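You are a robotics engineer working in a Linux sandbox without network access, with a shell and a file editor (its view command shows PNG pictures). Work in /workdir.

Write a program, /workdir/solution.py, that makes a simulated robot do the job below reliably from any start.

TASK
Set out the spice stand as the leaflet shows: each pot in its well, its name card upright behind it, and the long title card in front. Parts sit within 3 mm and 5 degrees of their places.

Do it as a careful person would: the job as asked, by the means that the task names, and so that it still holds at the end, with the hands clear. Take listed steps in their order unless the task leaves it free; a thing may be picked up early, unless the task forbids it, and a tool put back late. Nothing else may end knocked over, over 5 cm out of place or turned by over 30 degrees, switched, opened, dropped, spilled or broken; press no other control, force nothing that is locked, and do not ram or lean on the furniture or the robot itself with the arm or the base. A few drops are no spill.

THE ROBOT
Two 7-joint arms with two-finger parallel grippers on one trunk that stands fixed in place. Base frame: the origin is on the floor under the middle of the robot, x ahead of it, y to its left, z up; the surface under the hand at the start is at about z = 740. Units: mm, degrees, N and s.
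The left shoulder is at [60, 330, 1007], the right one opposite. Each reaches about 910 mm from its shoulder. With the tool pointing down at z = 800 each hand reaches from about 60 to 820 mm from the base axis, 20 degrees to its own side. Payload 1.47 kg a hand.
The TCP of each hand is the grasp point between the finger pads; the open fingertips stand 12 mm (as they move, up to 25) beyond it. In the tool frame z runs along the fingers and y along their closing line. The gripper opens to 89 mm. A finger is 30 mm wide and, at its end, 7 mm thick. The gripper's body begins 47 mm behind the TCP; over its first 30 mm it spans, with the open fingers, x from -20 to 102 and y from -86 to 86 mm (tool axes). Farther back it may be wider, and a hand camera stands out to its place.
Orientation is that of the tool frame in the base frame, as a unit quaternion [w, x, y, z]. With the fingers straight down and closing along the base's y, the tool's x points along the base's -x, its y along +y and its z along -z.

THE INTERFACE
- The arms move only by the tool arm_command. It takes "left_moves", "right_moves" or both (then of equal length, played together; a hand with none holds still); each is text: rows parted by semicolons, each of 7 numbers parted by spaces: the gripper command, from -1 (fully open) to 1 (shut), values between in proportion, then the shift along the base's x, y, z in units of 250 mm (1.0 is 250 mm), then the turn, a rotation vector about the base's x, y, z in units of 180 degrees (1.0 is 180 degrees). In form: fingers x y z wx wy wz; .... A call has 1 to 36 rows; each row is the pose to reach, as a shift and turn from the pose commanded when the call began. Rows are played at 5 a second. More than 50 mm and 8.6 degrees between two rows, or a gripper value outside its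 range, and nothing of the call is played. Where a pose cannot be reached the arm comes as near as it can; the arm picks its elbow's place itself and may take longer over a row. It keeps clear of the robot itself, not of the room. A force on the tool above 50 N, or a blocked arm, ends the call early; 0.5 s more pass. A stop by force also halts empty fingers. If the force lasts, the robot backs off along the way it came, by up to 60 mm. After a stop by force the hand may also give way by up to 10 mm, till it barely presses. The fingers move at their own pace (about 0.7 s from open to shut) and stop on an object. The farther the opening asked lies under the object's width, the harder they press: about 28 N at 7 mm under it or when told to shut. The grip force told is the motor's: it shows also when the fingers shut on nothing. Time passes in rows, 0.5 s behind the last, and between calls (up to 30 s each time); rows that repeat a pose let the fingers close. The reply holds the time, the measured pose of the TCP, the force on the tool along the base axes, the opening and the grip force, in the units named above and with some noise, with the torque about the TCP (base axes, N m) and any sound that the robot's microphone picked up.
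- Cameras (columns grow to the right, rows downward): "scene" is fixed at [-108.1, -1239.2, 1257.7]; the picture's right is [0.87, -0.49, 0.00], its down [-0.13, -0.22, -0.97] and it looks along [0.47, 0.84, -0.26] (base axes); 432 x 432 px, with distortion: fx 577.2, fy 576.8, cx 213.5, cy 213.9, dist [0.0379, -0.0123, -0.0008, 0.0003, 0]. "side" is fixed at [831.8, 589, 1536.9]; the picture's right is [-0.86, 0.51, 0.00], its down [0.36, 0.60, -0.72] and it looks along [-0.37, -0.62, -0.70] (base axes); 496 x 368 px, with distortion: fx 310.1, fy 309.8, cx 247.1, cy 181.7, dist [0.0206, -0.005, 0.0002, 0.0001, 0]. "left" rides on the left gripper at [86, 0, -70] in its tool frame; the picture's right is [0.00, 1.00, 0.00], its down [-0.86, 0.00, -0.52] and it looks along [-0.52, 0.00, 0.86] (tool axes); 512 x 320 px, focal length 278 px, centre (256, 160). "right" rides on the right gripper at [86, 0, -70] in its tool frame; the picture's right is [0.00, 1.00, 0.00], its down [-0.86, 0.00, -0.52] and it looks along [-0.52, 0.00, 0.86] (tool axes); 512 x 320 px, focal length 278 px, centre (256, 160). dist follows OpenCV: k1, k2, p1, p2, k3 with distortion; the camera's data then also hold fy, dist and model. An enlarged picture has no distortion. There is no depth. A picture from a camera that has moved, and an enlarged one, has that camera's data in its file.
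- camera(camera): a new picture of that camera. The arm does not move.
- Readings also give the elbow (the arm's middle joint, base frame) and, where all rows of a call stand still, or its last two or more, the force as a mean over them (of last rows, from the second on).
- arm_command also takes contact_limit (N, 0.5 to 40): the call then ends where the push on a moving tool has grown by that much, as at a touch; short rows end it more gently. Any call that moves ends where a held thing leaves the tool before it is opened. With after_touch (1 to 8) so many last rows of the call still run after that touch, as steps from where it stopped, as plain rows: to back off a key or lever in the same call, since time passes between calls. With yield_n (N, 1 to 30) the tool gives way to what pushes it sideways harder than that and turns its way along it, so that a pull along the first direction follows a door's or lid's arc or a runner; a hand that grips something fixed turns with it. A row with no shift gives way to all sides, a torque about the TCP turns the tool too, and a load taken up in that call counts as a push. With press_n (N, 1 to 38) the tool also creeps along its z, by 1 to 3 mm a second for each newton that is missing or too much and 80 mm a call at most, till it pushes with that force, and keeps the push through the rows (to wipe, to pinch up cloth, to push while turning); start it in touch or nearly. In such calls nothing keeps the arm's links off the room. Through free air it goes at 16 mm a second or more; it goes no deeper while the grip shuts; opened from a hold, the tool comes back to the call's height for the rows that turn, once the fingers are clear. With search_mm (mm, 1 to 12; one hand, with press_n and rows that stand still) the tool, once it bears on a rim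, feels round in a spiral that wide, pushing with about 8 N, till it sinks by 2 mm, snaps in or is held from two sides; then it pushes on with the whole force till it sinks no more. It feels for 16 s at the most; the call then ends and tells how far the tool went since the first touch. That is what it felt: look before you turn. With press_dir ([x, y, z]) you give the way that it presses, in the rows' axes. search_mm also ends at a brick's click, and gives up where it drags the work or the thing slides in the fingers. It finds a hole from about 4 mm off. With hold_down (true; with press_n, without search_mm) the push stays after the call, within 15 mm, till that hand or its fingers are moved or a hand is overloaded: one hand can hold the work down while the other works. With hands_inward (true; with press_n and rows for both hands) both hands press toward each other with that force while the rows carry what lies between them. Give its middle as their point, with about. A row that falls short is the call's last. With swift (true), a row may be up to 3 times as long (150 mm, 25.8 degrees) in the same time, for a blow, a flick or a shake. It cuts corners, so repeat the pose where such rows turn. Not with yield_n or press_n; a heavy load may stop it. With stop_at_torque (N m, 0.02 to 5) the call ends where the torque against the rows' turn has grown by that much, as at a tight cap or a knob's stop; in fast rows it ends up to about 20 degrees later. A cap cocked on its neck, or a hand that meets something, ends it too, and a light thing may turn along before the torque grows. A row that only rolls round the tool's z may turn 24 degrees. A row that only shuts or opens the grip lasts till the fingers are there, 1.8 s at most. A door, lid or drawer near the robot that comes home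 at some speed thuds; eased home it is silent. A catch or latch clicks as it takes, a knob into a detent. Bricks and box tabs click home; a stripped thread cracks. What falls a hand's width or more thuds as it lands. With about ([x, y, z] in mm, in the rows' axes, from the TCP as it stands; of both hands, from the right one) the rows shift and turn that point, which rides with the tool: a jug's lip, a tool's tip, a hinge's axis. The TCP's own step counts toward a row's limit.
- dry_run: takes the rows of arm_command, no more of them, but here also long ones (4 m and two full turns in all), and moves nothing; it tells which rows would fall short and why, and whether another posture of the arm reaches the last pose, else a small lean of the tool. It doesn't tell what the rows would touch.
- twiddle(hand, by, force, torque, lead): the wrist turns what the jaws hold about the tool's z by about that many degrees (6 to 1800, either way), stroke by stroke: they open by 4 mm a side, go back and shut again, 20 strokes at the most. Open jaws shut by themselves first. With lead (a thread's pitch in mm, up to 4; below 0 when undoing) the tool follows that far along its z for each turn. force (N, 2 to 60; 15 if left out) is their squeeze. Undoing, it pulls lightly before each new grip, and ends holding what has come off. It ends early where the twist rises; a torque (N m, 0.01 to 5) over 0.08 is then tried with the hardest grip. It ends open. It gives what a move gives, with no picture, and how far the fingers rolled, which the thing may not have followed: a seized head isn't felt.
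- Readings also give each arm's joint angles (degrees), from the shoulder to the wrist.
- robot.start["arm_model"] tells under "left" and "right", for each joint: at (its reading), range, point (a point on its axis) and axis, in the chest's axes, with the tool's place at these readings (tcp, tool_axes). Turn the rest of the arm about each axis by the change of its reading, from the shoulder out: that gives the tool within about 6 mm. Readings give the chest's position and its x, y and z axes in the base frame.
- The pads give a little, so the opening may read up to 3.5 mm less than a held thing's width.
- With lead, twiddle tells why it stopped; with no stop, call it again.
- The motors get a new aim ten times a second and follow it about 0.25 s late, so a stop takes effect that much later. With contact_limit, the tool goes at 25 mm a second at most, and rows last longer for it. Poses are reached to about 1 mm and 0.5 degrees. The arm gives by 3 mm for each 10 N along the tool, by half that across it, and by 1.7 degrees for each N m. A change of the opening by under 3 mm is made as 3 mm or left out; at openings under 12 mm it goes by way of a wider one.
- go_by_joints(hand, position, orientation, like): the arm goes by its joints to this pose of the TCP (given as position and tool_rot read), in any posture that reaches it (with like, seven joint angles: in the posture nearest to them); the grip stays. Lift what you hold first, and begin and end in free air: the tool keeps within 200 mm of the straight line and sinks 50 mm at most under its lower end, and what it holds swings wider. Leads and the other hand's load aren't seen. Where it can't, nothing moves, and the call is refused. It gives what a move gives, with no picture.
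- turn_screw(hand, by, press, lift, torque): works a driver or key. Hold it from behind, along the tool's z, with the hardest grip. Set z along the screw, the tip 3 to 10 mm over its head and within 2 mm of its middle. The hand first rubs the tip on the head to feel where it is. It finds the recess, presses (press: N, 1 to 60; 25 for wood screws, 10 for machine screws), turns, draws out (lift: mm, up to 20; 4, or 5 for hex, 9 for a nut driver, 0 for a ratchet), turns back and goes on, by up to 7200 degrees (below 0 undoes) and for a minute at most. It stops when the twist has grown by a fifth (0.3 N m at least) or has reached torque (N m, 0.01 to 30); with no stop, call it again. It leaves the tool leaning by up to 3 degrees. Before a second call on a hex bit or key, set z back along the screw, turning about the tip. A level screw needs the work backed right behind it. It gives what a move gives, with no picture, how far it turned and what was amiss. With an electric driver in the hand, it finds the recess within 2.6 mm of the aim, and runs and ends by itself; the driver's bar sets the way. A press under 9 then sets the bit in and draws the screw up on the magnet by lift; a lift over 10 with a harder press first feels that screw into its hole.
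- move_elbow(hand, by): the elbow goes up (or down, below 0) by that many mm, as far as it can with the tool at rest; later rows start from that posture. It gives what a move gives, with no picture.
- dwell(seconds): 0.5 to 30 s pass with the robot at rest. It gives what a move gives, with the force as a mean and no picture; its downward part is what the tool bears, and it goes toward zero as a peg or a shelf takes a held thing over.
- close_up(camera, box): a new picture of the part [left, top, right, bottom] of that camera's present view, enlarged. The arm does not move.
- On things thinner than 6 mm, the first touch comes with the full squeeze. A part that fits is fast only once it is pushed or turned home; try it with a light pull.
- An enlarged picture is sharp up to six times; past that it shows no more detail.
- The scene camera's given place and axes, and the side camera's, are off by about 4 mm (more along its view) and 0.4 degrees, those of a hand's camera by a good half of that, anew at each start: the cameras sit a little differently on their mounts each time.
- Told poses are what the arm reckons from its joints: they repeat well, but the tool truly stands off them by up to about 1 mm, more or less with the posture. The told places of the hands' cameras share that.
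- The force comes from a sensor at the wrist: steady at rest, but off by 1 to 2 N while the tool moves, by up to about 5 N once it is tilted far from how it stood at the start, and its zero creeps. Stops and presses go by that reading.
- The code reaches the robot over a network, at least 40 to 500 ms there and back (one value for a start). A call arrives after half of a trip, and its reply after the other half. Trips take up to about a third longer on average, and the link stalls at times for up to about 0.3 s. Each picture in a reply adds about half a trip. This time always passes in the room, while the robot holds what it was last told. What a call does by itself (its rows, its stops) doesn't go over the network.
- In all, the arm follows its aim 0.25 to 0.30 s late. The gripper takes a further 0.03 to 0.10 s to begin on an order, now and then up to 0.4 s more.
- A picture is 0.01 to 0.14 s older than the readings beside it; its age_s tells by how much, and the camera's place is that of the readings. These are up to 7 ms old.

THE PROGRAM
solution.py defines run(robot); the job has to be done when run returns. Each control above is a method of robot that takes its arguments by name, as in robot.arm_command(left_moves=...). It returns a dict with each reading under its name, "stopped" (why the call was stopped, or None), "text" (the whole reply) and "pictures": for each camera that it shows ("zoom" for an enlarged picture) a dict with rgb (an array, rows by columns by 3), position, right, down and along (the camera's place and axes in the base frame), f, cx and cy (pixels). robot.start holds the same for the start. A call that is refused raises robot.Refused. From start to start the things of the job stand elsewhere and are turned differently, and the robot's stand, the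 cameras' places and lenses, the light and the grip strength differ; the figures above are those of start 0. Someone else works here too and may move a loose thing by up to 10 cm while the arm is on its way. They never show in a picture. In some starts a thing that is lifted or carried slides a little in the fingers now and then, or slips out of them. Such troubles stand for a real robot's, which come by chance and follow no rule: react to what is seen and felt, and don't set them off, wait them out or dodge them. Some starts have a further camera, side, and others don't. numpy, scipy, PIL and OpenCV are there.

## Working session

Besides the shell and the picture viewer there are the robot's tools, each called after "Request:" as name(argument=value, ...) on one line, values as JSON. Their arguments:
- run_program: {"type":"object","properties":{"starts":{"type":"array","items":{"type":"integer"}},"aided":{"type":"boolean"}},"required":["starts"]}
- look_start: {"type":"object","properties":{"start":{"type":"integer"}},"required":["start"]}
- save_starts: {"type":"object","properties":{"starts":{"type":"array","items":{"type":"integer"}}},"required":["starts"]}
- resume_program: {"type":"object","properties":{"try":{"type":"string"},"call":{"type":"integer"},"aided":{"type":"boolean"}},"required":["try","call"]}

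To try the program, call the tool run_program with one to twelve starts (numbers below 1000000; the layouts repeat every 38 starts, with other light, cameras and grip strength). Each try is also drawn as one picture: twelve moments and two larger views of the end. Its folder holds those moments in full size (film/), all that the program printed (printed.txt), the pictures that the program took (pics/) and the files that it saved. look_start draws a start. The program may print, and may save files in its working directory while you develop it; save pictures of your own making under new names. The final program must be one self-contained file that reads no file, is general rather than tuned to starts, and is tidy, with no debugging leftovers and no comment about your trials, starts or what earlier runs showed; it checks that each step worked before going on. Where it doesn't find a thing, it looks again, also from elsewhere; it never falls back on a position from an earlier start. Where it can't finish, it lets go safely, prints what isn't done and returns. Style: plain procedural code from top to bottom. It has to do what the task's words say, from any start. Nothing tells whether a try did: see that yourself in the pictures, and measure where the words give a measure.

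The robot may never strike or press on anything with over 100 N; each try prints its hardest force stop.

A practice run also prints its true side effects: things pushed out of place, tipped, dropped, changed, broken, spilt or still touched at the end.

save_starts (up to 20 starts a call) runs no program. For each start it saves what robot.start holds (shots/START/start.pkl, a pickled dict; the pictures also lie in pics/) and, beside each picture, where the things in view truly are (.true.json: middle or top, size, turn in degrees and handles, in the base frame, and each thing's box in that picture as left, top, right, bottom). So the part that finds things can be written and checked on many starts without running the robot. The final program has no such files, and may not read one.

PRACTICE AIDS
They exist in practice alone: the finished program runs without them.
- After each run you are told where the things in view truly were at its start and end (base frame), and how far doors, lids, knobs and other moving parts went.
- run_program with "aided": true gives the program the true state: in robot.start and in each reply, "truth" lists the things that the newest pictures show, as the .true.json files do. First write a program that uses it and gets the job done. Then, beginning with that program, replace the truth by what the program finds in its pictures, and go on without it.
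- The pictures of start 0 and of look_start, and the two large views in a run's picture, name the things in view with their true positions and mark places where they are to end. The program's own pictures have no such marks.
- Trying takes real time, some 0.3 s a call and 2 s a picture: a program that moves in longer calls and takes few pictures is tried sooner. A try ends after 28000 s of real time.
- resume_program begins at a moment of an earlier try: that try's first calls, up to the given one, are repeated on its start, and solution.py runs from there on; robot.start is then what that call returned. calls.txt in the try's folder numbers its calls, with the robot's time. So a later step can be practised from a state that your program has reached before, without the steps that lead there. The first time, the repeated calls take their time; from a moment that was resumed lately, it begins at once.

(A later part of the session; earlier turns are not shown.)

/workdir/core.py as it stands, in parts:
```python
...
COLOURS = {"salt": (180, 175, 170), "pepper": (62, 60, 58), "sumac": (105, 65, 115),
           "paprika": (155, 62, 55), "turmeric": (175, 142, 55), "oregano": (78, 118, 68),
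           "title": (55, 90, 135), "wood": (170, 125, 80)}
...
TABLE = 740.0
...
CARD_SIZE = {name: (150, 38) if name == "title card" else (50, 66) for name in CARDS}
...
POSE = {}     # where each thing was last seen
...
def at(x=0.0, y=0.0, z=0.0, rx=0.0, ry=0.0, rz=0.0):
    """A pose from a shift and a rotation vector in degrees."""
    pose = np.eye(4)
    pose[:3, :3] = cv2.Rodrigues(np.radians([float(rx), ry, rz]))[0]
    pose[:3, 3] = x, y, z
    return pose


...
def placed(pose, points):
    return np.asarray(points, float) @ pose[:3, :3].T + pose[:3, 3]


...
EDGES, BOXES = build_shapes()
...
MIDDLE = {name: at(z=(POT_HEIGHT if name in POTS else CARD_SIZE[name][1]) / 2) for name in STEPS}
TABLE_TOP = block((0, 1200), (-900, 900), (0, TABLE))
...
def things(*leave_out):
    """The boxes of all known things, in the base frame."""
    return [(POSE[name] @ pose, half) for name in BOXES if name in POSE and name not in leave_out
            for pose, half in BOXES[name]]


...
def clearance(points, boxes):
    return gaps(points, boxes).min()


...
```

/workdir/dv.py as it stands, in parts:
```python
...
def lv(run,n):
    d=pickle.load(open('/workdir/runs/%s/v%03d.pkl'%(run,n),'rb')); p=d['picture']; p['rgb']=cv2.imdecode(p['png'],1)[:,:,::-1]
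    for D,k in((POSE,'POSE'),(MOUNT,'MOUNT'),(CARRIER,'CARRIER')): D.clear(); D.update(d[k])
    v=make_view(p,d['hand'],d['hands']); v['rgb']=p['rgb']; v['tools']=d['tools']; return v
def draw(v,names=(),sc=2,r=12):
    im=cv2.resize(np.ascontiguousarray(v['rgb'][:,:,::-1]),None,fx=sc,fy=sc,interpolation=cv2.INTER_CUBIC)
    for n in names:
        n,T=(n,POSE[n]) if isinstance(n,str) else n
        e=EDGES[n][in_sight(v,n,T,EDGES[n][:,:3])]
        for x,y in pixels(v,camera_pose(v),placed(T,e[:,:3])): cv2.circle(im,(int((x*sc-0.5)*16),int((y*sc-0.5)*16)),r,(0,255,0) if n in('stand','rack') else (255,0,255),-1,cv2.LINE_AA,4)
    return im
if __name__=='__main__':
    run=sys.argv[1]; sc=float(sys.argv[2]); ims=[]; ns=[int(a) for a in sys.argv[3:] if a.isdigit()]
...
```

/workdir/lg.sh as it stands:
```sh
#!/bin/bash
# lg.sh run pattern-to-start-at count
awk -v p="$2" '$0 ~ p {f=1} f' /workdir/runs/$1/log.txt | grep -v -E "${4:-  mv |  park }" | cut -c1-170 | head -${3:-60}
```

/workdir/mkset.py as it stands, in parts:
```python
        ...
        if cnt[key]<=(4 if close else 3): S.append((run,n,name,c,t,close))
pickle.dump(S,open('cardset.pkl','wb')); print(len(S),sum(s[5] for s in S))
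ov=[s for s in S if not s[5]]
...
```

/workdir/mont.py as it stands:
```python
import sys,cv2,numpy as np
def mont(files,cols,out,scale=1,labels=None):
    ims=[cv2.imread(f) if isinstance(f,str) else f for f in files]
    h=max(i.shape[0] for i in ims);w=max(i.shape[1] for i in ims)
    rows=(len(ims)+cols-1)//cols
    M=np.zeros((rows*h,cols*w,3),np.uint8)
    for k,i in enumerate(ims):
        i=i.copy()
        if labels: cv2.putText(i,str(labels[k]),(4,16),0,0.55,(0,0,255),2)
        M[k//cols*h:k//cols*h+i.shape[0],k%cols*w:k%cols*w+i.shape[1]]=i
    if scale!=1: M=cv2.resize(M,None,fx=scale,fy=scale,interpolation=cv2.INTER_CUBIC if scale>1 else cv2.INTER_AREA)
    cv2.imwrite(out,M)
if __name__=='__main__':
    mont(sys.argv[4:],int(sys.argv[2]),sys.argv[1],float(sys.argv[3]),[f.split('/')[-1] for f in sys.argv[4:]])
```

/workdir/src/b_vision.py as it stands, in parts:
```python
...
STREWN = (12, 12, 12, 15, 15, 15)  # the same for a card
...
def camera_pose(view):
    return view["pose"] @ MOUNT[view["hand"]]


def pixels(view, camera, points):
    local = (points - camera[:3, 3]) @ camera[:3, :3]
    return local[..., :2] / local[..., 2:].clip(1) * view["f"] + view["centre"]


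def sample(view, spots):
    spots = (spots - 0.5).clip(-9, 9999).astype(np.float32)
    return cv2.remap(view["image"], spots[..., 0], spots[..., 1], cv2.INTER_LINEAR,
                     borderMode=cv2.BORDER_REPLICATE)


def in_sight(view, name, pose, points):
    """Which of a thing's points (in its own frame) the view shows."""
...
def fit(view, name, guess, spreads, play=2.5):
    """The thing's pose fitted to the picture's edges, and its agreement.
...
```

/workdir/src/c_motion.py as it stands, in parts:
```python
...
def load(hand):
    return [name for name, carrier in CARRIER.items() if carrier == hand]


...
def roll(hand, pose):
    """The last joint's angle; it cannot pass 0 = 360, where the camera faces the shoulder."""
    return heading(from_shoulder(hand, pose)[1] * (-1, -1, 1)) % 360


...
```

View /workdir/v/a.png

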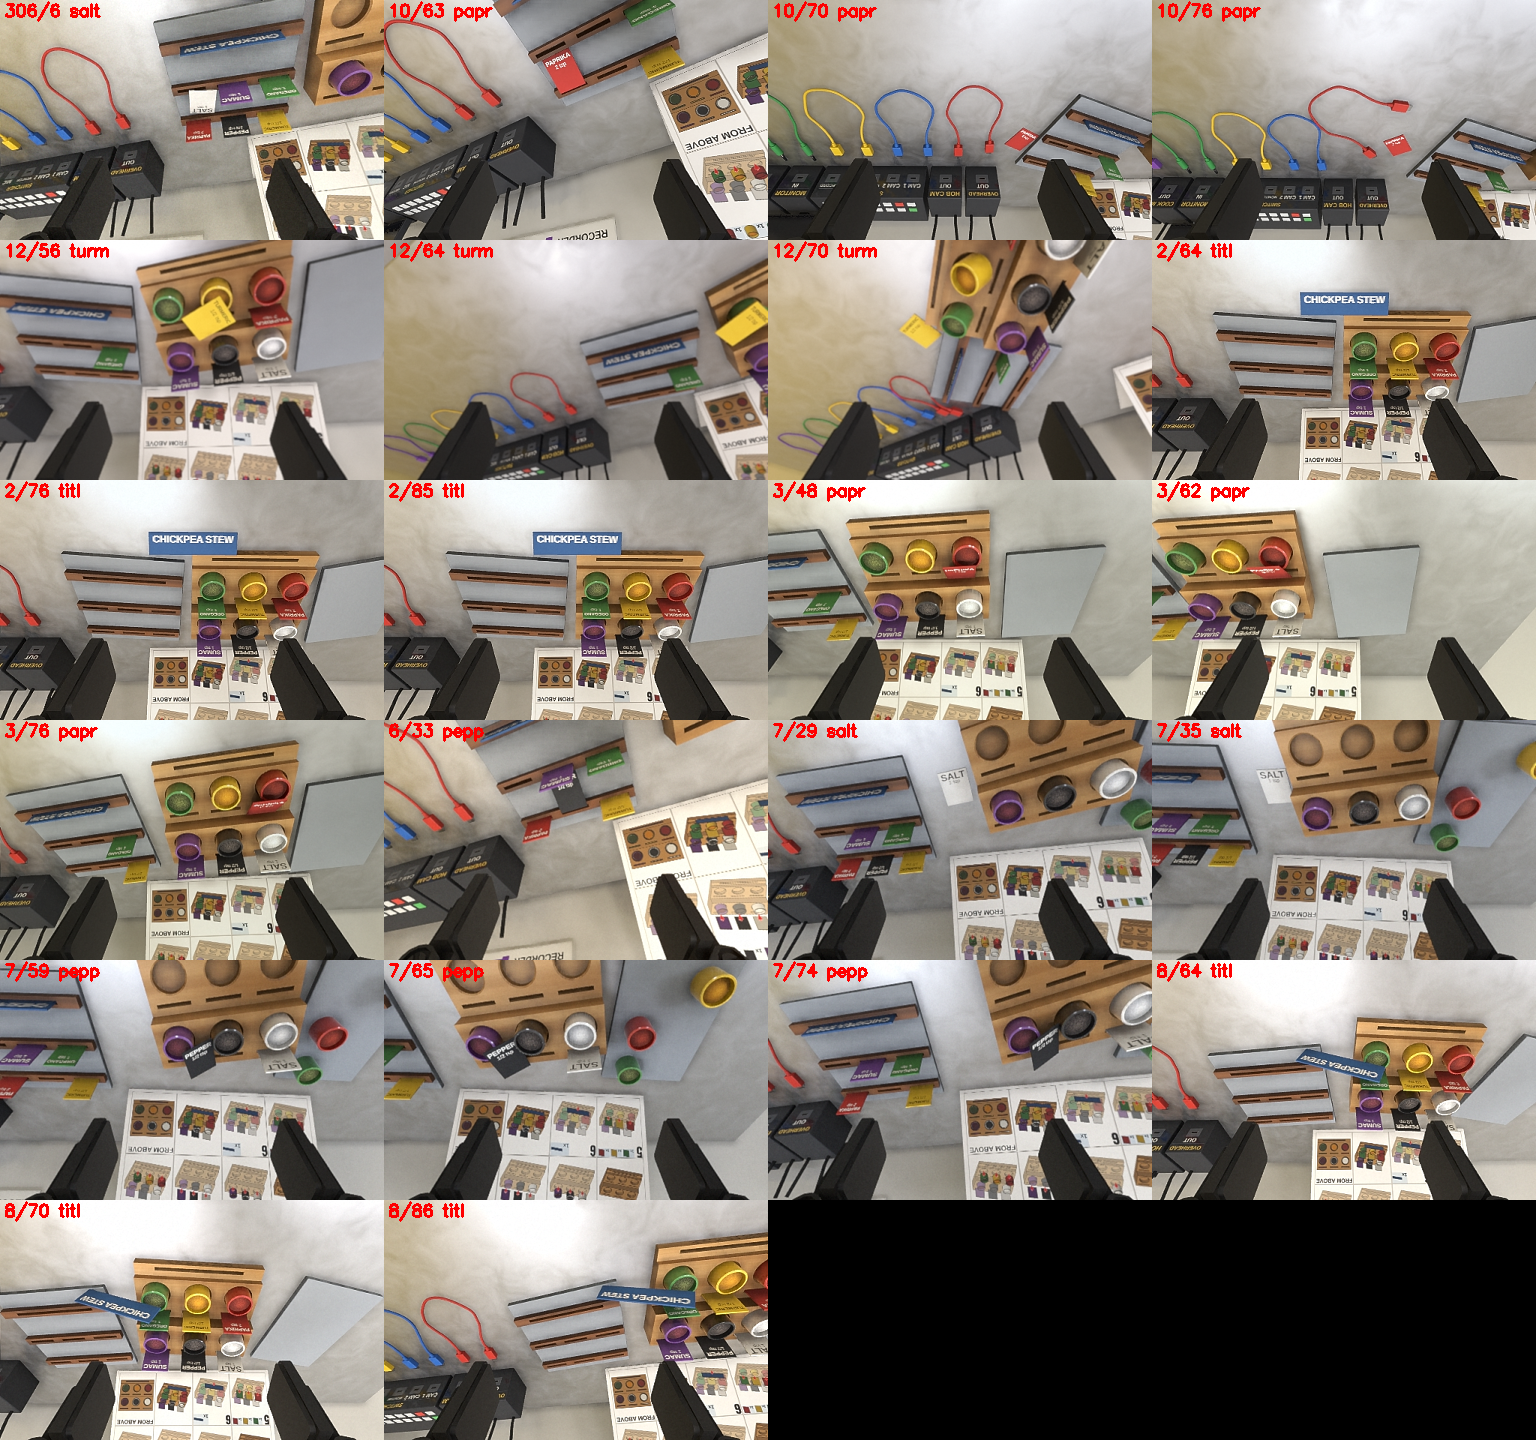

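```bash
cd /workdir && python3 -c "import cv2;print(cv2.__version__,hasattr(cv2,'approxPolyN'))"; cat > e18.py <<'EOF'
from dv import *
def spice_misfits(seen):
    differences = seen[..., None, :] - np.log(np.add(list(COLOURS.values()), 25))
    return norm(differences - 0.8 * differences.mean(-1, keepdims=True), axis=-1)
def like(name, seen):
    m = spice_misfits(seen); return m[..., list(COLOURS).index(name.split()[0])] < m.min(-1) + 0.12

def patches(view, name):
    """The corners of each smooth patch of the picture that has this card's colour."""
    for blur in (0.01, 1.5):
        image = cv2.GaussianBlur(view["image"], (0, 0), blur)
        slope = norm(np.gradient(image, axis=(0, 1)), axis=(0, 3))
        own = like(name, image)
        for limit in (0.012, 0.02, 0.035, 0.06, 0.12, 9):
            mask = cv2.morphologyEx((own & (slope < limit)).astype(np.uint8), cv2.MORPH_OPEN, np.ones((2, 2)))
            for contour in cv2.findContours(mask, cv2.RETR_EXTERNAL, cv2.CHAIN_APPROX_SIMPLE)[0]:
                hull = cv2.convexHull(contour).astype(np.float32)
                if len(hull) >= 4 and cv2.contourArea(hull) > (view["f"] / 25) ** 2:
                    yield cv2.approxPolyN(hull, 4).reshape(4, 2).astype(float)

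def card_guesses(view, name):
    length, height = CARD_SIZE[name]
    face = np.array([(-length / 2, 0, 0), (length / 2, 0, 0), (length / 2, height, 0), (-length / 2, height, 0)])
    kept = []
    for corners in patches(view, name):
        if any(norm(corners[:, None] - old, axis=2).min(1).max() < 2.5 for old in kept): continue
        kept.append(corners)
        outward = corners - corners.mean(0)
        rays = (corners + 0.5 + 2.5 * outward / norm(outward, axis=1)[:, None] - view["centre"]) / view["f"]
        for first in (0, 1):
            _, turns, shifts, errors = cv2.solvePnPGeneric(face, np.roll(rays, first, 0), np.eye(3), None, flags=cv2.SOLVEPNP_IPPE)
            for turn, shift, error in zip(turns, shifts, errors):
                pose = camera_pose(view) @ at(*shift[:, 0], *np.degrees(turn[:, 0])) @ at(rx=-90)
                if error[0] * norm(shift) < 6 and -70 < (pose @ MIDDLE[name])[2, 3] - TABLE < 150:
                    yield pose

def credit(view, name, pose):
    ring = placed(MIDDLE[name], (EDGES[name][:, :3] - MIDDLE[name][:3, 3]) * (1 - 4 / np.array([CARD_SIZE[name][0], 1e9, CARD_SIZE[name][1]])))
    ring = ring[ring[:, 1] * placed(inv(pose), camera_pose(view)[:3, 3])[1] > 0]
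    if not len(ring): return 0,0
    seen = sample(view, pixels(view, camera_pose(view), placed(pose, ring))[None])[0]
    own = in_sight(view, name, pose, ring) & like(name, seen)
    sunk = -clearance(placed(pose, EDGES[name][::6, :3]), things(name) + [TABLE_TOP])
    return own.mean(), sunk
def find(view,name):
    G=list(card_guesses(view,name)); R=[]
    for g in G:
        p,q=fit(view,name,g,STREWN,4); p,q=fit(view,name,p,STREWN); o,s=credit(view,name,p)
        R.append((q*min(1,o/0.75)-max(0,s-13)/100,q,o,s,p))
    return sorted(R,key=lambda r:-r[0]),len(G)
if __name__=='__main__':
  ok=0;S=pickle.load(open('cardset.pkl','rb'))
  for run,n,name,c,t,close in S:
    v=lv(run,n); POSE.pop(name,None); t0=time.time(); R,ng=find(v,name)
    if not R: print(run[9:],n,name[:4],'C' if close else 'O','none'); continue
    m,q,o,s,p=R[0]; e=norm((p@MIDDLE[name])[:3,3]-c); et=np.degrees(np.arccos(p[2,2].clip(-1,1))); et=min(abs(et-t),abs(180-et-t))
    good=e<(5 if close else 30); ok+=good
    fp=max([r[0] for r in R if norm((r[4]@MIDDLE[name])[:3,3]-c)>50]+[0])
    if not good or m<0.7 or fp>0.6 or not close: print(run[9:],n,name[:4],'C' if close else 'O','m %.2f q %.2f own %.2f sunk %.0f err %.0f tilt %.0f fp %.2f n %d %.1fs'%(m,q,o,s,e,et,fp,ng,time.time()-t0),'' if good else 'BAD')
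  print(ok,len(S))
EOF
time python3 e18.py
```

```text
4.12.0 True
306 6 salt O m 0.92 q 0.92 own 1.00 sunk -1 err 3 tilt 1 fp 0.65 n 119 2.3s 
306 16 salt C m 0.98 q 0.98 own 1.00 sunk -0 err 1 tilt 0 fp 0.74 n 96 1.7s 
306 18 salt C m 0.99 q 0.99 own 1.00 sunk -0 err 1 tilt 0 fp 0.75 n 71 1.3s 
306 19 salt C m 0.98 q 0.98 own 1.00 sunk 0 err 1 tilt 0 fp 0.83 n 56 1.3s 
306 20 salt C m 0.98 q 0.98 own 1.00 sunk -0 err 1 tilt 0 fp 0.72 n 82 1.2s 
306 21 salt C m 0.09 q 0.09 own 0.99 sunk -77 err 145 tilt 18 fp 0.09 n 5 0.3s BAD
306 22 salt C m 0.01 q 0.01 own 0.49 sunk -120 err 152 tilt 4 fp 0.01 n 2 0.2s BAD
306 23 salt C m 0.00 q 0.00 own 0.51 sunk -99 err 160 tilt 0 fp 0.00 n 1 0.2s BAD
306 24 salt C m 0.01 q 0.01 own 0.55 sunk -120 err 152 tilt 5 fp 0.01 n 2 0.2s BAD
306 25 salt C m 0.98 q 0.98 own 1.00 sunk 1 err 1 tilt 0 fp 0.66 n 5 0.2s 
306 26 salt C m 0.00 q 0.00 own 0.18 sunk -140 err 173 tilt 0 fp 0.00 n 2 0.2s BAD
10 63 papr O m 0.80 q 0.80 own 0.82 sunk 5 err 17 tilt 40 fp 0.45 n 38 0.7s 
10 64 papr C m 0.94 q 0.94 own 1.00 sunk 1 err 3 tilt 1 fp 0.65 n 85 1.2s 
10 65 papr C m 0.97 q 0.97 own 1.00 sunk 1 err 1 tilt 0 fp 0.71 n 30 0.6s 
10 66 papr C m 0.97 q 0.97 own 1.00 sunk 0 err 0 tilt 0 fp 0.75 n 53 0.8s 
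10 70 papr O m 0.69 q 0.79 own 0.66 sunk -31 err 56 tilt 8 fp 0.69 n 12 0.4s BAD
10 71 papr C m 0.98 q 0.98 own 1.00 sunk 1 err 1 tilt 0 fp 0.66 n 34 0.7s 
10 72 papr C m 0.98 q 0.98 own 1.00 sunk 0 err 1 tilt 0 fp 0.70 n 32 0.7s 
10 76 papr O m 0.90 q 0.90 own 0.78 sunk 5 err 8 tilt 5 fp 0.83 n 15 0.5s 
10 80 papr C m 0.99 q 0.99 own 1.00 sunk 0 err 1 tilt 0 fp 0.61 n 43 1.0s 
10 82 papr C m 0.98 q 0.98 own 1.00 sunk 0 err 1 tilt 0 fp 0.60 n 26 0.6s 
10 83 papr C m 0.99 q 0.99 own 1.00 sunk 1 err 1 tilt 0 fp 0.66 n 19 0.6s 
10 84 papr C m 0.98 q 0.98 own 1.00 sunk 1 err 2 tilt 0 fp 0.63 n 41 0.9s 
10 86 papr C m 0.67 q 0.67 own 0.77 sunk 11 err 33 tilt 84 fp 0.22 n 30 0.7s BAD
10 87 papr C m 0.62 q 0.62 own 0.77 sunk -30 err 86 tilt 26 fp 0.62 n 23 0.6s BAD
10 95 papr C m 0.65 q 0.65 own 0.81 sunk -38 err 89 tilt 77 fp 0.65 n 35 0.8s BAD
12 56 turm O m 0.89 q 0.89 own 1.00 sunk -6 err 7 tilt 1 fp 0.78 n 27 0.5s 
12 60 turm C m 0.95 q 0.95 own 1.00 sunk -1 err 1 tilt 0 fp 0.67 n 53 0.9s 
12 64 turm O m 0.94 q 0.94 own 0.84 sunk -4 err 6 tilt 0 fp 0.87 n 26 0.5s 
12 70 turm O m 0.89 q 0.89 own 0.94 sunk 13 err 13 tilt 2 fp 0.83 n 40 0.8s 
2 64 titl O m 0.97 q 0.97 own 1.00 sunk 3 err 2 tilt 9 fp 0.00 n 14 0.5s 
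2 65 titl C m 0.98 q 0.98 own 0.85 sunk 3 err 5 tilt 1 fp 0.00 n 9 0.4s BAD
2 66 titl C m 0.97 q 0.97 own 0.86 sunk 5 err 9 tilt 2 fp 0.29 n 13 0.5s BAD
2 67 titl C m 0.91 q 0.92 own 0.74 sunk 13 err 21 tilt 5 fp 0.66 n 8 0.4s BAD
2 68 titl C m 0.54 q 0.86 own 0.88 sunk 45 err 59 tilt 30 fp 0.54 n 8 0.3s BAD
2 76 titl O m 0.97 q 0.97 own 1.00 sunk 3 err 1 tilt 1 fp 0.23 n 12 0.4s 
2 85 titl O m 0.97 q 0.97 own 1.00 sunk 1 err 1 tilt 2 fp 0.00 n 12 0.5s 
3 48 papr O m 0.62 q 0.62 own 0.85 sunk 4 err 2 tilt 9 fp 0.31 n 10 0.3s 
3 49 papr C m 0.78 q 0.78 own 0.81 sunk 6 err 6 tilt 4 fp 0.27 n 26 0.6s BAD
3 51 papr C m 0.71 q 0.72 own 0.74 sunk 3 err 10 tilt 1 fp 0.38 n 44 0.9s BAD
3 52 papr C m 0.91 q 0.91 own 0.91 sunk 1 err 2 tilt 0 fp 0.61 n 50 0.9s 
3 62 papr O m 0.49 q 0.56 own 0.65 sunk -6 err 31 tilt 7 fp 0.00 n 9 0.3s BAD
3 76 papr O m 0.57 q 0.77 own 0.56 sunk -49 err 279 tilt 4 fp 0.57 n 17 0.4s BAD
6 33 pepp O m 0.85 q 0.85 own 0.75 sunk -331 err 926 tilt 6 fp 0.85 n 129 2.3s BAD
6 35 pepp C m 0.92 q 0.92 own 1.00 sunk -0 err 1 tilt 0 fp 0.65 n 71 1.4s 
6 36 pepp C m 0.96 q 0.96 own 0.76 sunk 1 err 72 tilt 9 fp 0.96 n 61 1.0s BAD
6 37 pepp C m 0.91 q 0.91 own 0.79 sunk 1 err 2 tilt 1 fp 0.62 n 52 1.2s 
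6 38 pepp C m 0.99 q 0.99 own 1.00 sunk 1 err 1 tilt 0 fp 0.99 n 85 1.8s 
6 39 pepp C m 0.99 q 0.99 own 1.00 sunk 1 err 1 tilt 0 fp 0.92 n 55 1.3s 
6 43 pepp C m 1.00 q 1.00 own 1.00 sunk 1 err 1 tilt 0 fp 0.72 n 22 0.7s 
6 45 pepp C m 0.58 q 0.58 own 0.74 sunk -49 err 123 tilt 77 fp 0.58 n 51 1.2s BAD
7 29 salt O m 0.88 q 0.88 own 0.75 sunk -72 err 243 tilt 37 fp 0.88 n 144 2.8s BAD
7 35 salt O m 0.94 q 0.94 own 0.78 sunk -42 err 137 tilt 31 fp 0.94 n 159 2.9s BAD
7 39 salt C m 0.97 q 0.97 own 1.00 sunk 0 err 2 tilt 0 fp 0.73 n 16 0.6s 
7 41 salt C m 0.01 q 0.02 own 0.62 sunk -112 err 157 tilt 14 fp 0.01 n 2 0.2s BAD
7 42 salt C m 0.02 q 0.03 own 0.48 sunk -125 err 160 tilt 1 fp 0.02 n 2 0.2s BAD
7 43 salt C m 0.00 q 0.00 own 0.51 sunk -98 err 159 tilt 0 fp 0.00 n 1 0.2s BAD
7 44 salt C m 0.01 q 0.01 own 0.75 sunk -114 err 152 tilt 5 fp 0.01 n 2 0.2s BAD
7 45 salt C m 0.01 q 0.02 own 0.47 sunk -125 err 158 tilt 0 fp 0.01 n 2 0.2s BAD
7 46 salt C m 0.00 q 0.00 own 0.51 sunk -97 err 155 tilt 0 fp 0.00 n 1 0.2s BAD
7 47 salt C m 0.96 q 0.96 own 1.00 sunk 1 err 1 tilt 0 fp 0.70 n 26 0.7s 
7 59 pepp O m 0.85 q 0.85 own 0.75 sunk -39 err 225 tilt 30 fp 0.85 n 180 2.7s BAD
7 65 pepp O m 0.76 q 0.76 own 0.91 sunk -21 err 157 tilt 1 fp 0.76 n 181 2.7s BAD
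7 67 pepp C m 0.76 q 0.76 own 0.80 sunk 7 err 140 tilt 47 fp 0.76 n 37 0.7s BAD
7 72 pepp C m 0.86 q 0.86 own 0.92 sunk -1 err 2 tilt 1 fp 0.67 n 61 0.9s 
7 74 pepp O m 0.84 q 0.84 own 1.00 sunk -53 err 230 tilt 49 fp 0.84 n 172 2.8s BAD
8 64 titl O m 0.77 q 0.77 own 0.88 sunk -7 err 9 tilt 1 fp 0.29 n 11 0.4s 
8 65 titl C m 0.51 q 0.98 own 0.41 sunk 15 err 48 tilt 33 fp 0.39 n 8 0.3s BAD
8 66 titl C m 0.95 q 0.95 own 1.00 sunk -1 err 1 tilt 1 fp 0.80 n 13 0.5s 
8 67 titl C m -0.27 q 0.44 own 0.24 sunk 54 err 103 tilt 18 fp 0.00 n 8 0.4s BAD
8 70 titl O m 0.74 q 0.74 own 0.88 sunk -2 err 7 tilt 3 fp 0.41 n 16 0.5s 
8 71 titl C m 0.39 q 0.96 own 0.38 sunk 23 err 52 tilt 26 fp 0.39 n 4 0.3s BAD
8 86 titl O m 0.92 q 0.92 own 0.99 sunk 0 err 1 tilt 1 fp 0.35 n 12 0.4s 
66 101
real	1m23.725s
user	1m20.902s
sys	0m2.936s
```

```bash
cd /workdir && python3 - <<'EOF'
s=open('e18.py').read()
s=s.replace('RETR_EXTERNAL','RETR_LIST')
s=s.replace("R.append((q*min(1,o/0.75)-max(0,s-13)/100,q,o,s,p))","d=norm((p-camera_pose(view))[:3,3]); R.append((q*(0.6+0.4*o)*min(1,o/0.6)-max(0,abs(s)-d/view['f']*4-1)/60,q,o,s,p))")
s=s.replace("if not good or m<0.7 or fp>0.6 or not close","if not good or m<0.7 or fp>0.6")
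s=s.replace("-70 < (pose @ MIDDLE[name])[2, 3] - TABLE < 150","-70 < (pose @ MIDDLE[name])[2, 3] - TABLE < 150 and norm(shift) < 650")
open('e18.py','w').write(s)
EOF
time python3 e18.py
```

```text
306 6 salt O m 0.92 q 0.92 own 1.00 sunk -1 err 3 tilt 1 fp 0.63 n 126 2.4s 
306 18 salt C m 0.99 q 0.99 own 1.00 sunk -0 err 1 tilt 0 fp 0.70 n 71 1.2s 
306 19 salt C m 0.98 q 0.98 own 1.00 sunk 0 err 1 tilt 0 fp 0.63 n 56 1.3s 
10 70 papr O m 0.63 q 0.75 own 0.62 sunk -4 err 59 tilt 37 fp 0.63 n 12 0.4s BAD
10 86 papr C m 0.58 q 0.63 own 0.93 sunk 5 err 25 tilt 57 fp 0.00 n 32 0.9s BAD
10 87 papr C m 0.76 q 0.78 own 1.00 sunk 4 err 31 tilt 51 fp 0.10 n 27 0.8s BAD
10 95 papr C m 0.29 q 0.45 own 0.73 sunk 9 err 30 tilt 26 fp 0.18 n 37 1.0s BAD
12 70 turm O m 0.78 q 0.89 own 0.94 sunk 13 err 13 tilt 2 fp 0.75 n 37 0.9s 
2 65 titl C m 0.91 q 0.98 own 0.85 sunk 3 err 5 tilt 1 fp 0.00 n 12 0.5s BAD
2 66 titl C m 0.88 q 0.97 own 0.86 sunk 5 err 9 tilt 2 fp 0.00 n 21 0.7s BAD
2 67 titl C m 0.65 q 0.92 own 0.74 sunk 13 err 21 tilt 5 fp 0.27 n 10 0.4s BAD
2 68 titl C m 0.11 q 0.86 own 0.88 sunk 45 err 59 tilt 30 fp 0.11 n 12 0.5s BAD
3 48 papr O m 0.58 q 0.62 own 0.85 sunk 4 err 2 tilt 9 fp 0.31 n 10 0.3s 
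3 49 papr C m 0.67 q 0.78 own 0.81 sunk 6 err 6 tilt 4 fp 0.00 n 34 0.7s BAD
3 51 papr C m 0.63 q 0.72 own 0.74 sunk 3 err 10 tilt 1 fp 0.10 n 44 0.8s BAD
3 62 papr O m 0.48 q 0.56 own 0.65 sunk -6 err 31 tilt 7 fp 0.00 n 8 0.3s BAD
3 76 papr O m 0.39 q 0.42 own 0.79 sunk 4 err 10 tilt 18 fp 0.29 n 17 0.4s 
6 33 pepp O m 0.91 q 0.91 own 1.00 sunk -0 err 137 tilt 38 fp 0.91 n 119 2.2s BAD
6 36 pepp C m 0.91 q 0.91 own 1.00 sunk 0 err 1 tilt 0 fp 0.87 n 63 1.0s 
6 37 pepp C m 0.83 q 0.91 own 0.79 sunk 1 err 2 tilt 1 fp 0.61 n 52 1.1s 
6 45 pepp C m 0.42 q 0.51 own 0.72 sunk 4 err 27 tilt 32 fp 0.32 n 57 1.3s BAD
7 29 salt O m 0.65 q 0.66 own 1.00 sunk 9 err 341 tilt 31 fp 0.65 n 168 3.3s BAD
7 35 salt O m 0.56 q 0.73 own 0.61 sunk -13 err 403 tilt 11 fp 0.56 n 218 4.2s BAD
7 59 pepp O m 0.72 q 0.74 own 0.91 sunk 3 err 14 tilt 10 fp 0.61 n 160 2.6s 
7 65 pepp O m 0.63 q 0.68 own 0.82 sunk 2 err 8 tilt 11 fp 0.59 n 146 2.6s 
7 67 pepp C m 0.62 q 0.76 own 0.80 sunk 7 err 140 tilt 47 fp 0.62 n 37 0.8s BAD
7 72 pepp C m 0.84 q 0.86 own 0.92 sunk -1 err 2 tilt 1 fp 0.60 n 65 1.0s 
7 74 pepp O m 0.79 q 0.86 own 0.82 sunk 6 err 224 tilt 39 fp 0.79 n 161 2.7s BAD
8 65 titl C m 0.30 q 0.98 own 0.41 sunk 15 err 48 tilt 33 fp 0.13 n 13 0.5s BAD
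8 67 titl C m -0.72 q 0.44 own 0.24 sunk 54 err 103 tilt 18 fp 0.00 n 8 0.4s BAD
8 71 titl C m 0.11 q 0.96 own 0.38 sunk 23 err 52 tilt 26 fp 0.11 n 12 0.5s BAD
81 101
real	1m40.470s
user	1m36.906s
sys	0m3.788s
```

```bash
cd /workdir && cat > e19.py <<'EOF'
from e18 import *
L=[('059_start10',70,'paprika'),('059_start10',86,'paprika'),('059_start10',87,'paprika'),('059_start6',33,'pepper'),('059_start6',45,'pepper'),('059_start7',29,'salt'),('059_start7',67,'pepper'),('059_start7',74,'pepper'),('059_start3',49,'paprika')]
ims=[]
for run,n,name in L:
    name+=' card'; v=lv(run,n); POSE.pop(name,None); R,_=find(v,name); ims.append(draw(v,[(name,R[0][4])],1))
mont(ims,3,'v/a.png',1,['%s/%d'%(a[0][9:],a[1]) for a in L])
EOF
python3 e19.py
```

```text
(no output)
```

View /workdir/v/a.png

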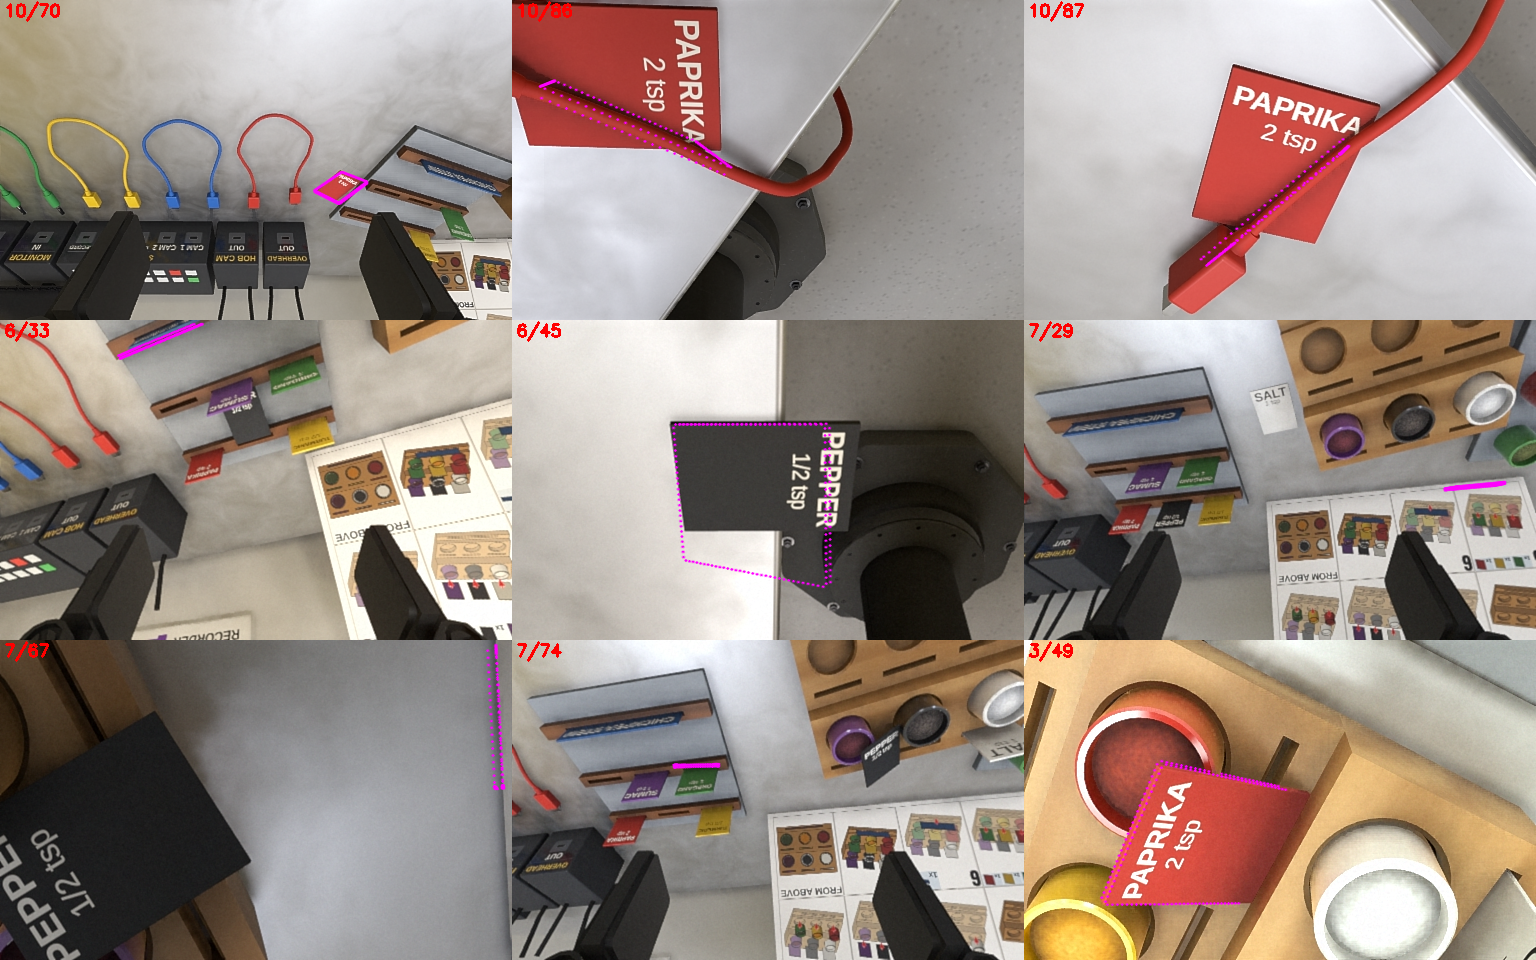

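```bash
cd /workdir && python3 - <<'EOF'
s=open('e18.py').read()
s=s.replace("R.append((q*(0.6+0.4*o)*min(1,o/0.6)","facing=abs(p[:3,1]@(p@MIDDLE[name]-camera_pose(view))[:3,3])/d; R.append((q*(0.6+0.4*o)*min(1,o/0.6)*min(1,facing/0.4)")
s=s.replace("(0.012, 0.02, 0.035, 0.06, 0.12, 9)","(0.007, 0.012, 0.02, 0.035, 0.06, 0.12, 9)")
s=s.replace("(view[\"f\"] / 25) ** 2","(view[\"f\"] / 20) ** 2")
s=s.replace("if error[0] * norm(shift) < 6 and","if error[0] * norm(shift) < 6 and abs(cv2.Rodrigues(turn)[0][:,2]@shift[:,0])>0.25*norm(shift) and")
open('e18.py','w').write(s)
EOF
time python3 e18.py; cat > e20.py <<'EOF'
from e18 import *
v=lv('059_start7',29); name='salt card'
image=v['image']; slope=norm(np.gradient(image,axis=(0,1)),axis=(0,3)); own=like(name,image)
ims=[cv2.resize(np.dstack([(m*255).astype(np.uint8)]*3)[30:150,200:320],None,fx=3,fy=3,interpolation=0) for m in (own,own&(slope<0.012),own&(slope<0.02),own&(slope<0.035))]
mont(ims,4,'v/a.png',1,[1,2,3,4])
EOF
python3 e20.py
```

```text
306 19 salt C m 0.98 q 0.98 own 1.00 sunk 0 err 1 tilt 0 fp 0.63 n 52 1.2s 
10 70 papr O m 0.63 q 0.75 own 0.62 sunk -4 err 59 tilt 37 fp 0.63 n 9 0.3s BAD
10 86 papr C m 0.41 q 0.67 own 0.77 sunk 11 err 33 tilt 84 fp 0.00 n 24 0.6s BAD
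10 87 papr C m 0.30 q 0.51 own 0.78 sunk 12 err 6 tilt 2 fp 0.00 n 11 0.4s BAD
10 95 papr C m 0.29 q 0.45 own 0.73 sunk 9 err 30 tilt 26 fp 0.16 n 18 0.5s BAD
12 70 turm O m 0.78 q 0.89 own 0.94 sunk 13 err 13 tilt 2 fp 0.75 n 35 0.6s 
2 65 titl C m 0.91 q 0.98 own 0.85 sunk 3 err 5 tilt 1 fp 0.00 n 11 0.4s BAD
2 66 titl C m 0.88 q 0.97 own 0.86 sunk 5 err 9 tilt 2 fp 0.00 n 13 0.4s BAD
2 67 titl C m 0.65 q 0.92 own 0.74 sunk 13 err 21 tilt 5 fp 0.27 n 8 0.4s BAD
2 68 titl C m 0.11 q 0.86 own 0.88 sunk 45 err 59 tilt 30 fp 0.11 n 8 0.3s BAD
3 48 papr O m 0.29 q 0.44 own 0.53 sunk 6 err 53 tilt 12 fp 0.29 n 4 0.2s BAD
3 49 papr C m 0.67 q 0.78 own 0.81 sunk 6 err 6 tilt 4 fp 0.00 n 22 0.5s BAD
3 51 papr C m 0.63 q 0.72 own 0.74 sunk 3 err 10 tilt 1 fp 0.00 n 33 0.7s BAD
3 62 papr O m 0.12 q 0.34 own 0.44 sunk 11 err 45 tilt 44 fp 0.00 n 4 0.2s BAD
3 76 papr O m -0.06 q 0.00 own 0.06 sunk 11 err 51 tilt 35 fp 0.00 n 3 0.2s BAD
6 33 pepp O m 0.41 q 0.73 own 0.44 sunk 6 err 16 tilt 7 fp 0.36 n 68 1.3s 
6 45 pepp C m 0.66 q 0.66 own 0.99 sunk -0 err 15 tilt 18 fp 0.32 n 52 1.2s BAD
7 29 salt O m 0.65 q 0.65 own 1.00 sunk -3 err 63 tilt 14 fp 0.65 n 127 2.5s BAD
7 35 salt O m 0.56 q 0.73 own 0.61 sunk -13 err 403 tilt 11 fp 0.56 n 146 2.9s BAD
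7 65 pepp O m 0.63 q 0.68 own 0.82 sunk 2 err 8 tilt 11 fp 0.59 n 109 1.8s 
7 67 pepp C m 0.61 q 0.65 own 0.86 sunk 2 err 23 tilt 24 fp 0.19 n 26 0.7s BAD
7 72 pepp C m 0.84 q 0.86 own 0.92 sunk -1 err 2 tilt 1 fp 0.60 n 54 0.9s 
7 74 pepp O m 0.63 q 0.76 own 0.85 sunk 6 err 25 tilt 10 fp 0.52 n 105 1.9s 
8 65 titl C m 0.30 q 0.98 own 0.41 sunk 15 err 48 tilt 33 fp 0.12 n 10 0.4s BAD
8 67 titl C none
8 71 titl C m 0.11 q 0.96 own 0.38 sunk 23 err 52 tilt 26 fp 0.11 n 12 0.5s BAD
81 101
real	1m20.744s
user	1m18.156s
sys	0m2.960s
```

View /workdir/v/a.png

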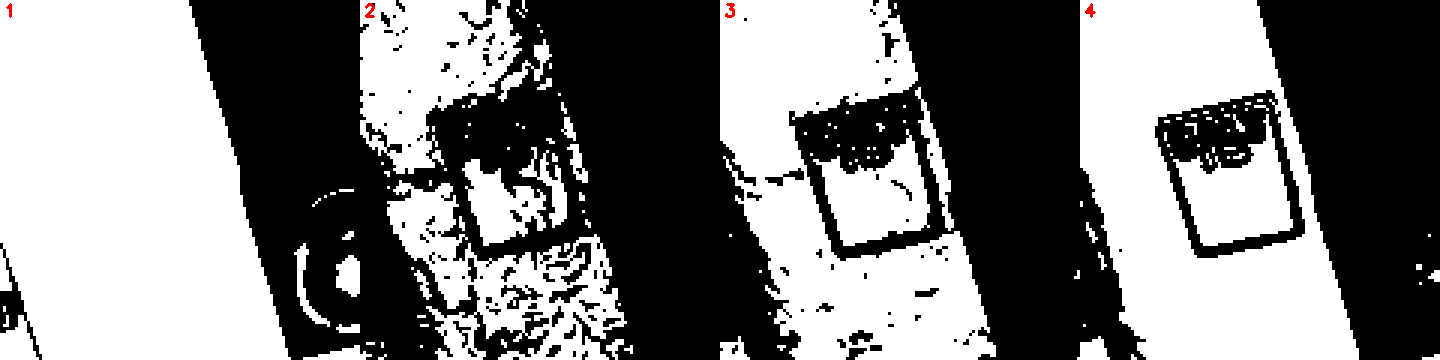

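```bash
cd /workdir && ./lg.sh 059_start9 "DROP sumac" 14 | cut -c1-120; cat > e21.py <<'EOF'
from e18 import *
ims=[]
for run,n in (('059_start2',69),('059_start2',64),('059_start8',66),('059_start8',86)):
    name='title card'; v=lv(run,n); POSE.pop(name,None); R,_=find(v,name); p=R[0][4]
    if placed(inv(p),camera_pose(v)[:3,3])[1]>0: p=p@at(rz=180)
    x,z=np.meshgrid(np.arange(-75,75,0.25),np.arange(38,0,-0.25))
    sp=pixels(v,camera_pose(v),placed(p,np.stack([x,0*x-1.1,z],-1))).astype(np.float32)-0.5
    im=cv2.remap(np.ascontiguousarray(v['rgb'][:,:,::-1]),sp[...,0],sp[...,1],cv2.INTER_LINEAR); ims.append(im)
    g=im[48:104].mean((0,2)); g=np.convolve(g,np.ones(12)/12,'same'); i=100+g[100:500].argmin(); print(run,n,x[0,i],g[i],g[599-i])
mont(ims,2,'v/a.png',1,[1,2,3,4])
EOF
python3 e21.py
```

```text
 241.6 DROP sumac card [ 607. -361.  851.]
 243.0 LANDED TRUE [605.0, -383.0, 787.0] 69
Trouble: the sumac card was let fall.
 243.0 REGROUP None lost {'sumac card': array([ 608., -361.,  851.])}  right joints allow a turn about the tool's z of: 
 252.8   fit v31 stand [581.9 -89.2 740.    0.    0.  -85.7] q 0.88
 252.8 PULL [0. 0. 0.]
 252.8 PART sumac card
 261.5   fit v32 rack [ 605.  -365.8  740.    -0.    -0.   -91.7] q 0.81
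 270.9   fit v33 rack [ 604.3 -366.2  740.    -0.    -0.   -91.5] q 0.64
 273.9   fit v34 rack [ 604.3 -366.3  740.    -0.    -0.   -91.6] q 0.74
 277.4   fit v35 rack [ 603.5 -365.5  740.    -0.    -0.   -91.5] q 0.60
Trouble: the rack is not where it was.
 277.4 REGROUP None lost {'sumac card': array([ 608., -361.,  851.])}  left joints allow a turn about the tool's z of: [
 285.6   fit v36 stand [581.7 -89.2 740.    0.    0.  -85.7] q 0.88
059_start2 69 9.75 114.57490079365078 131.33730158730157
059_start2 64 -19.5 115.86557539682539 151.4642857142857
059_start8 66 -41.5 90.90873015873017 128.77132936507937
059_start8 86 20.0 84.4811507936508 127.10912698412696
```

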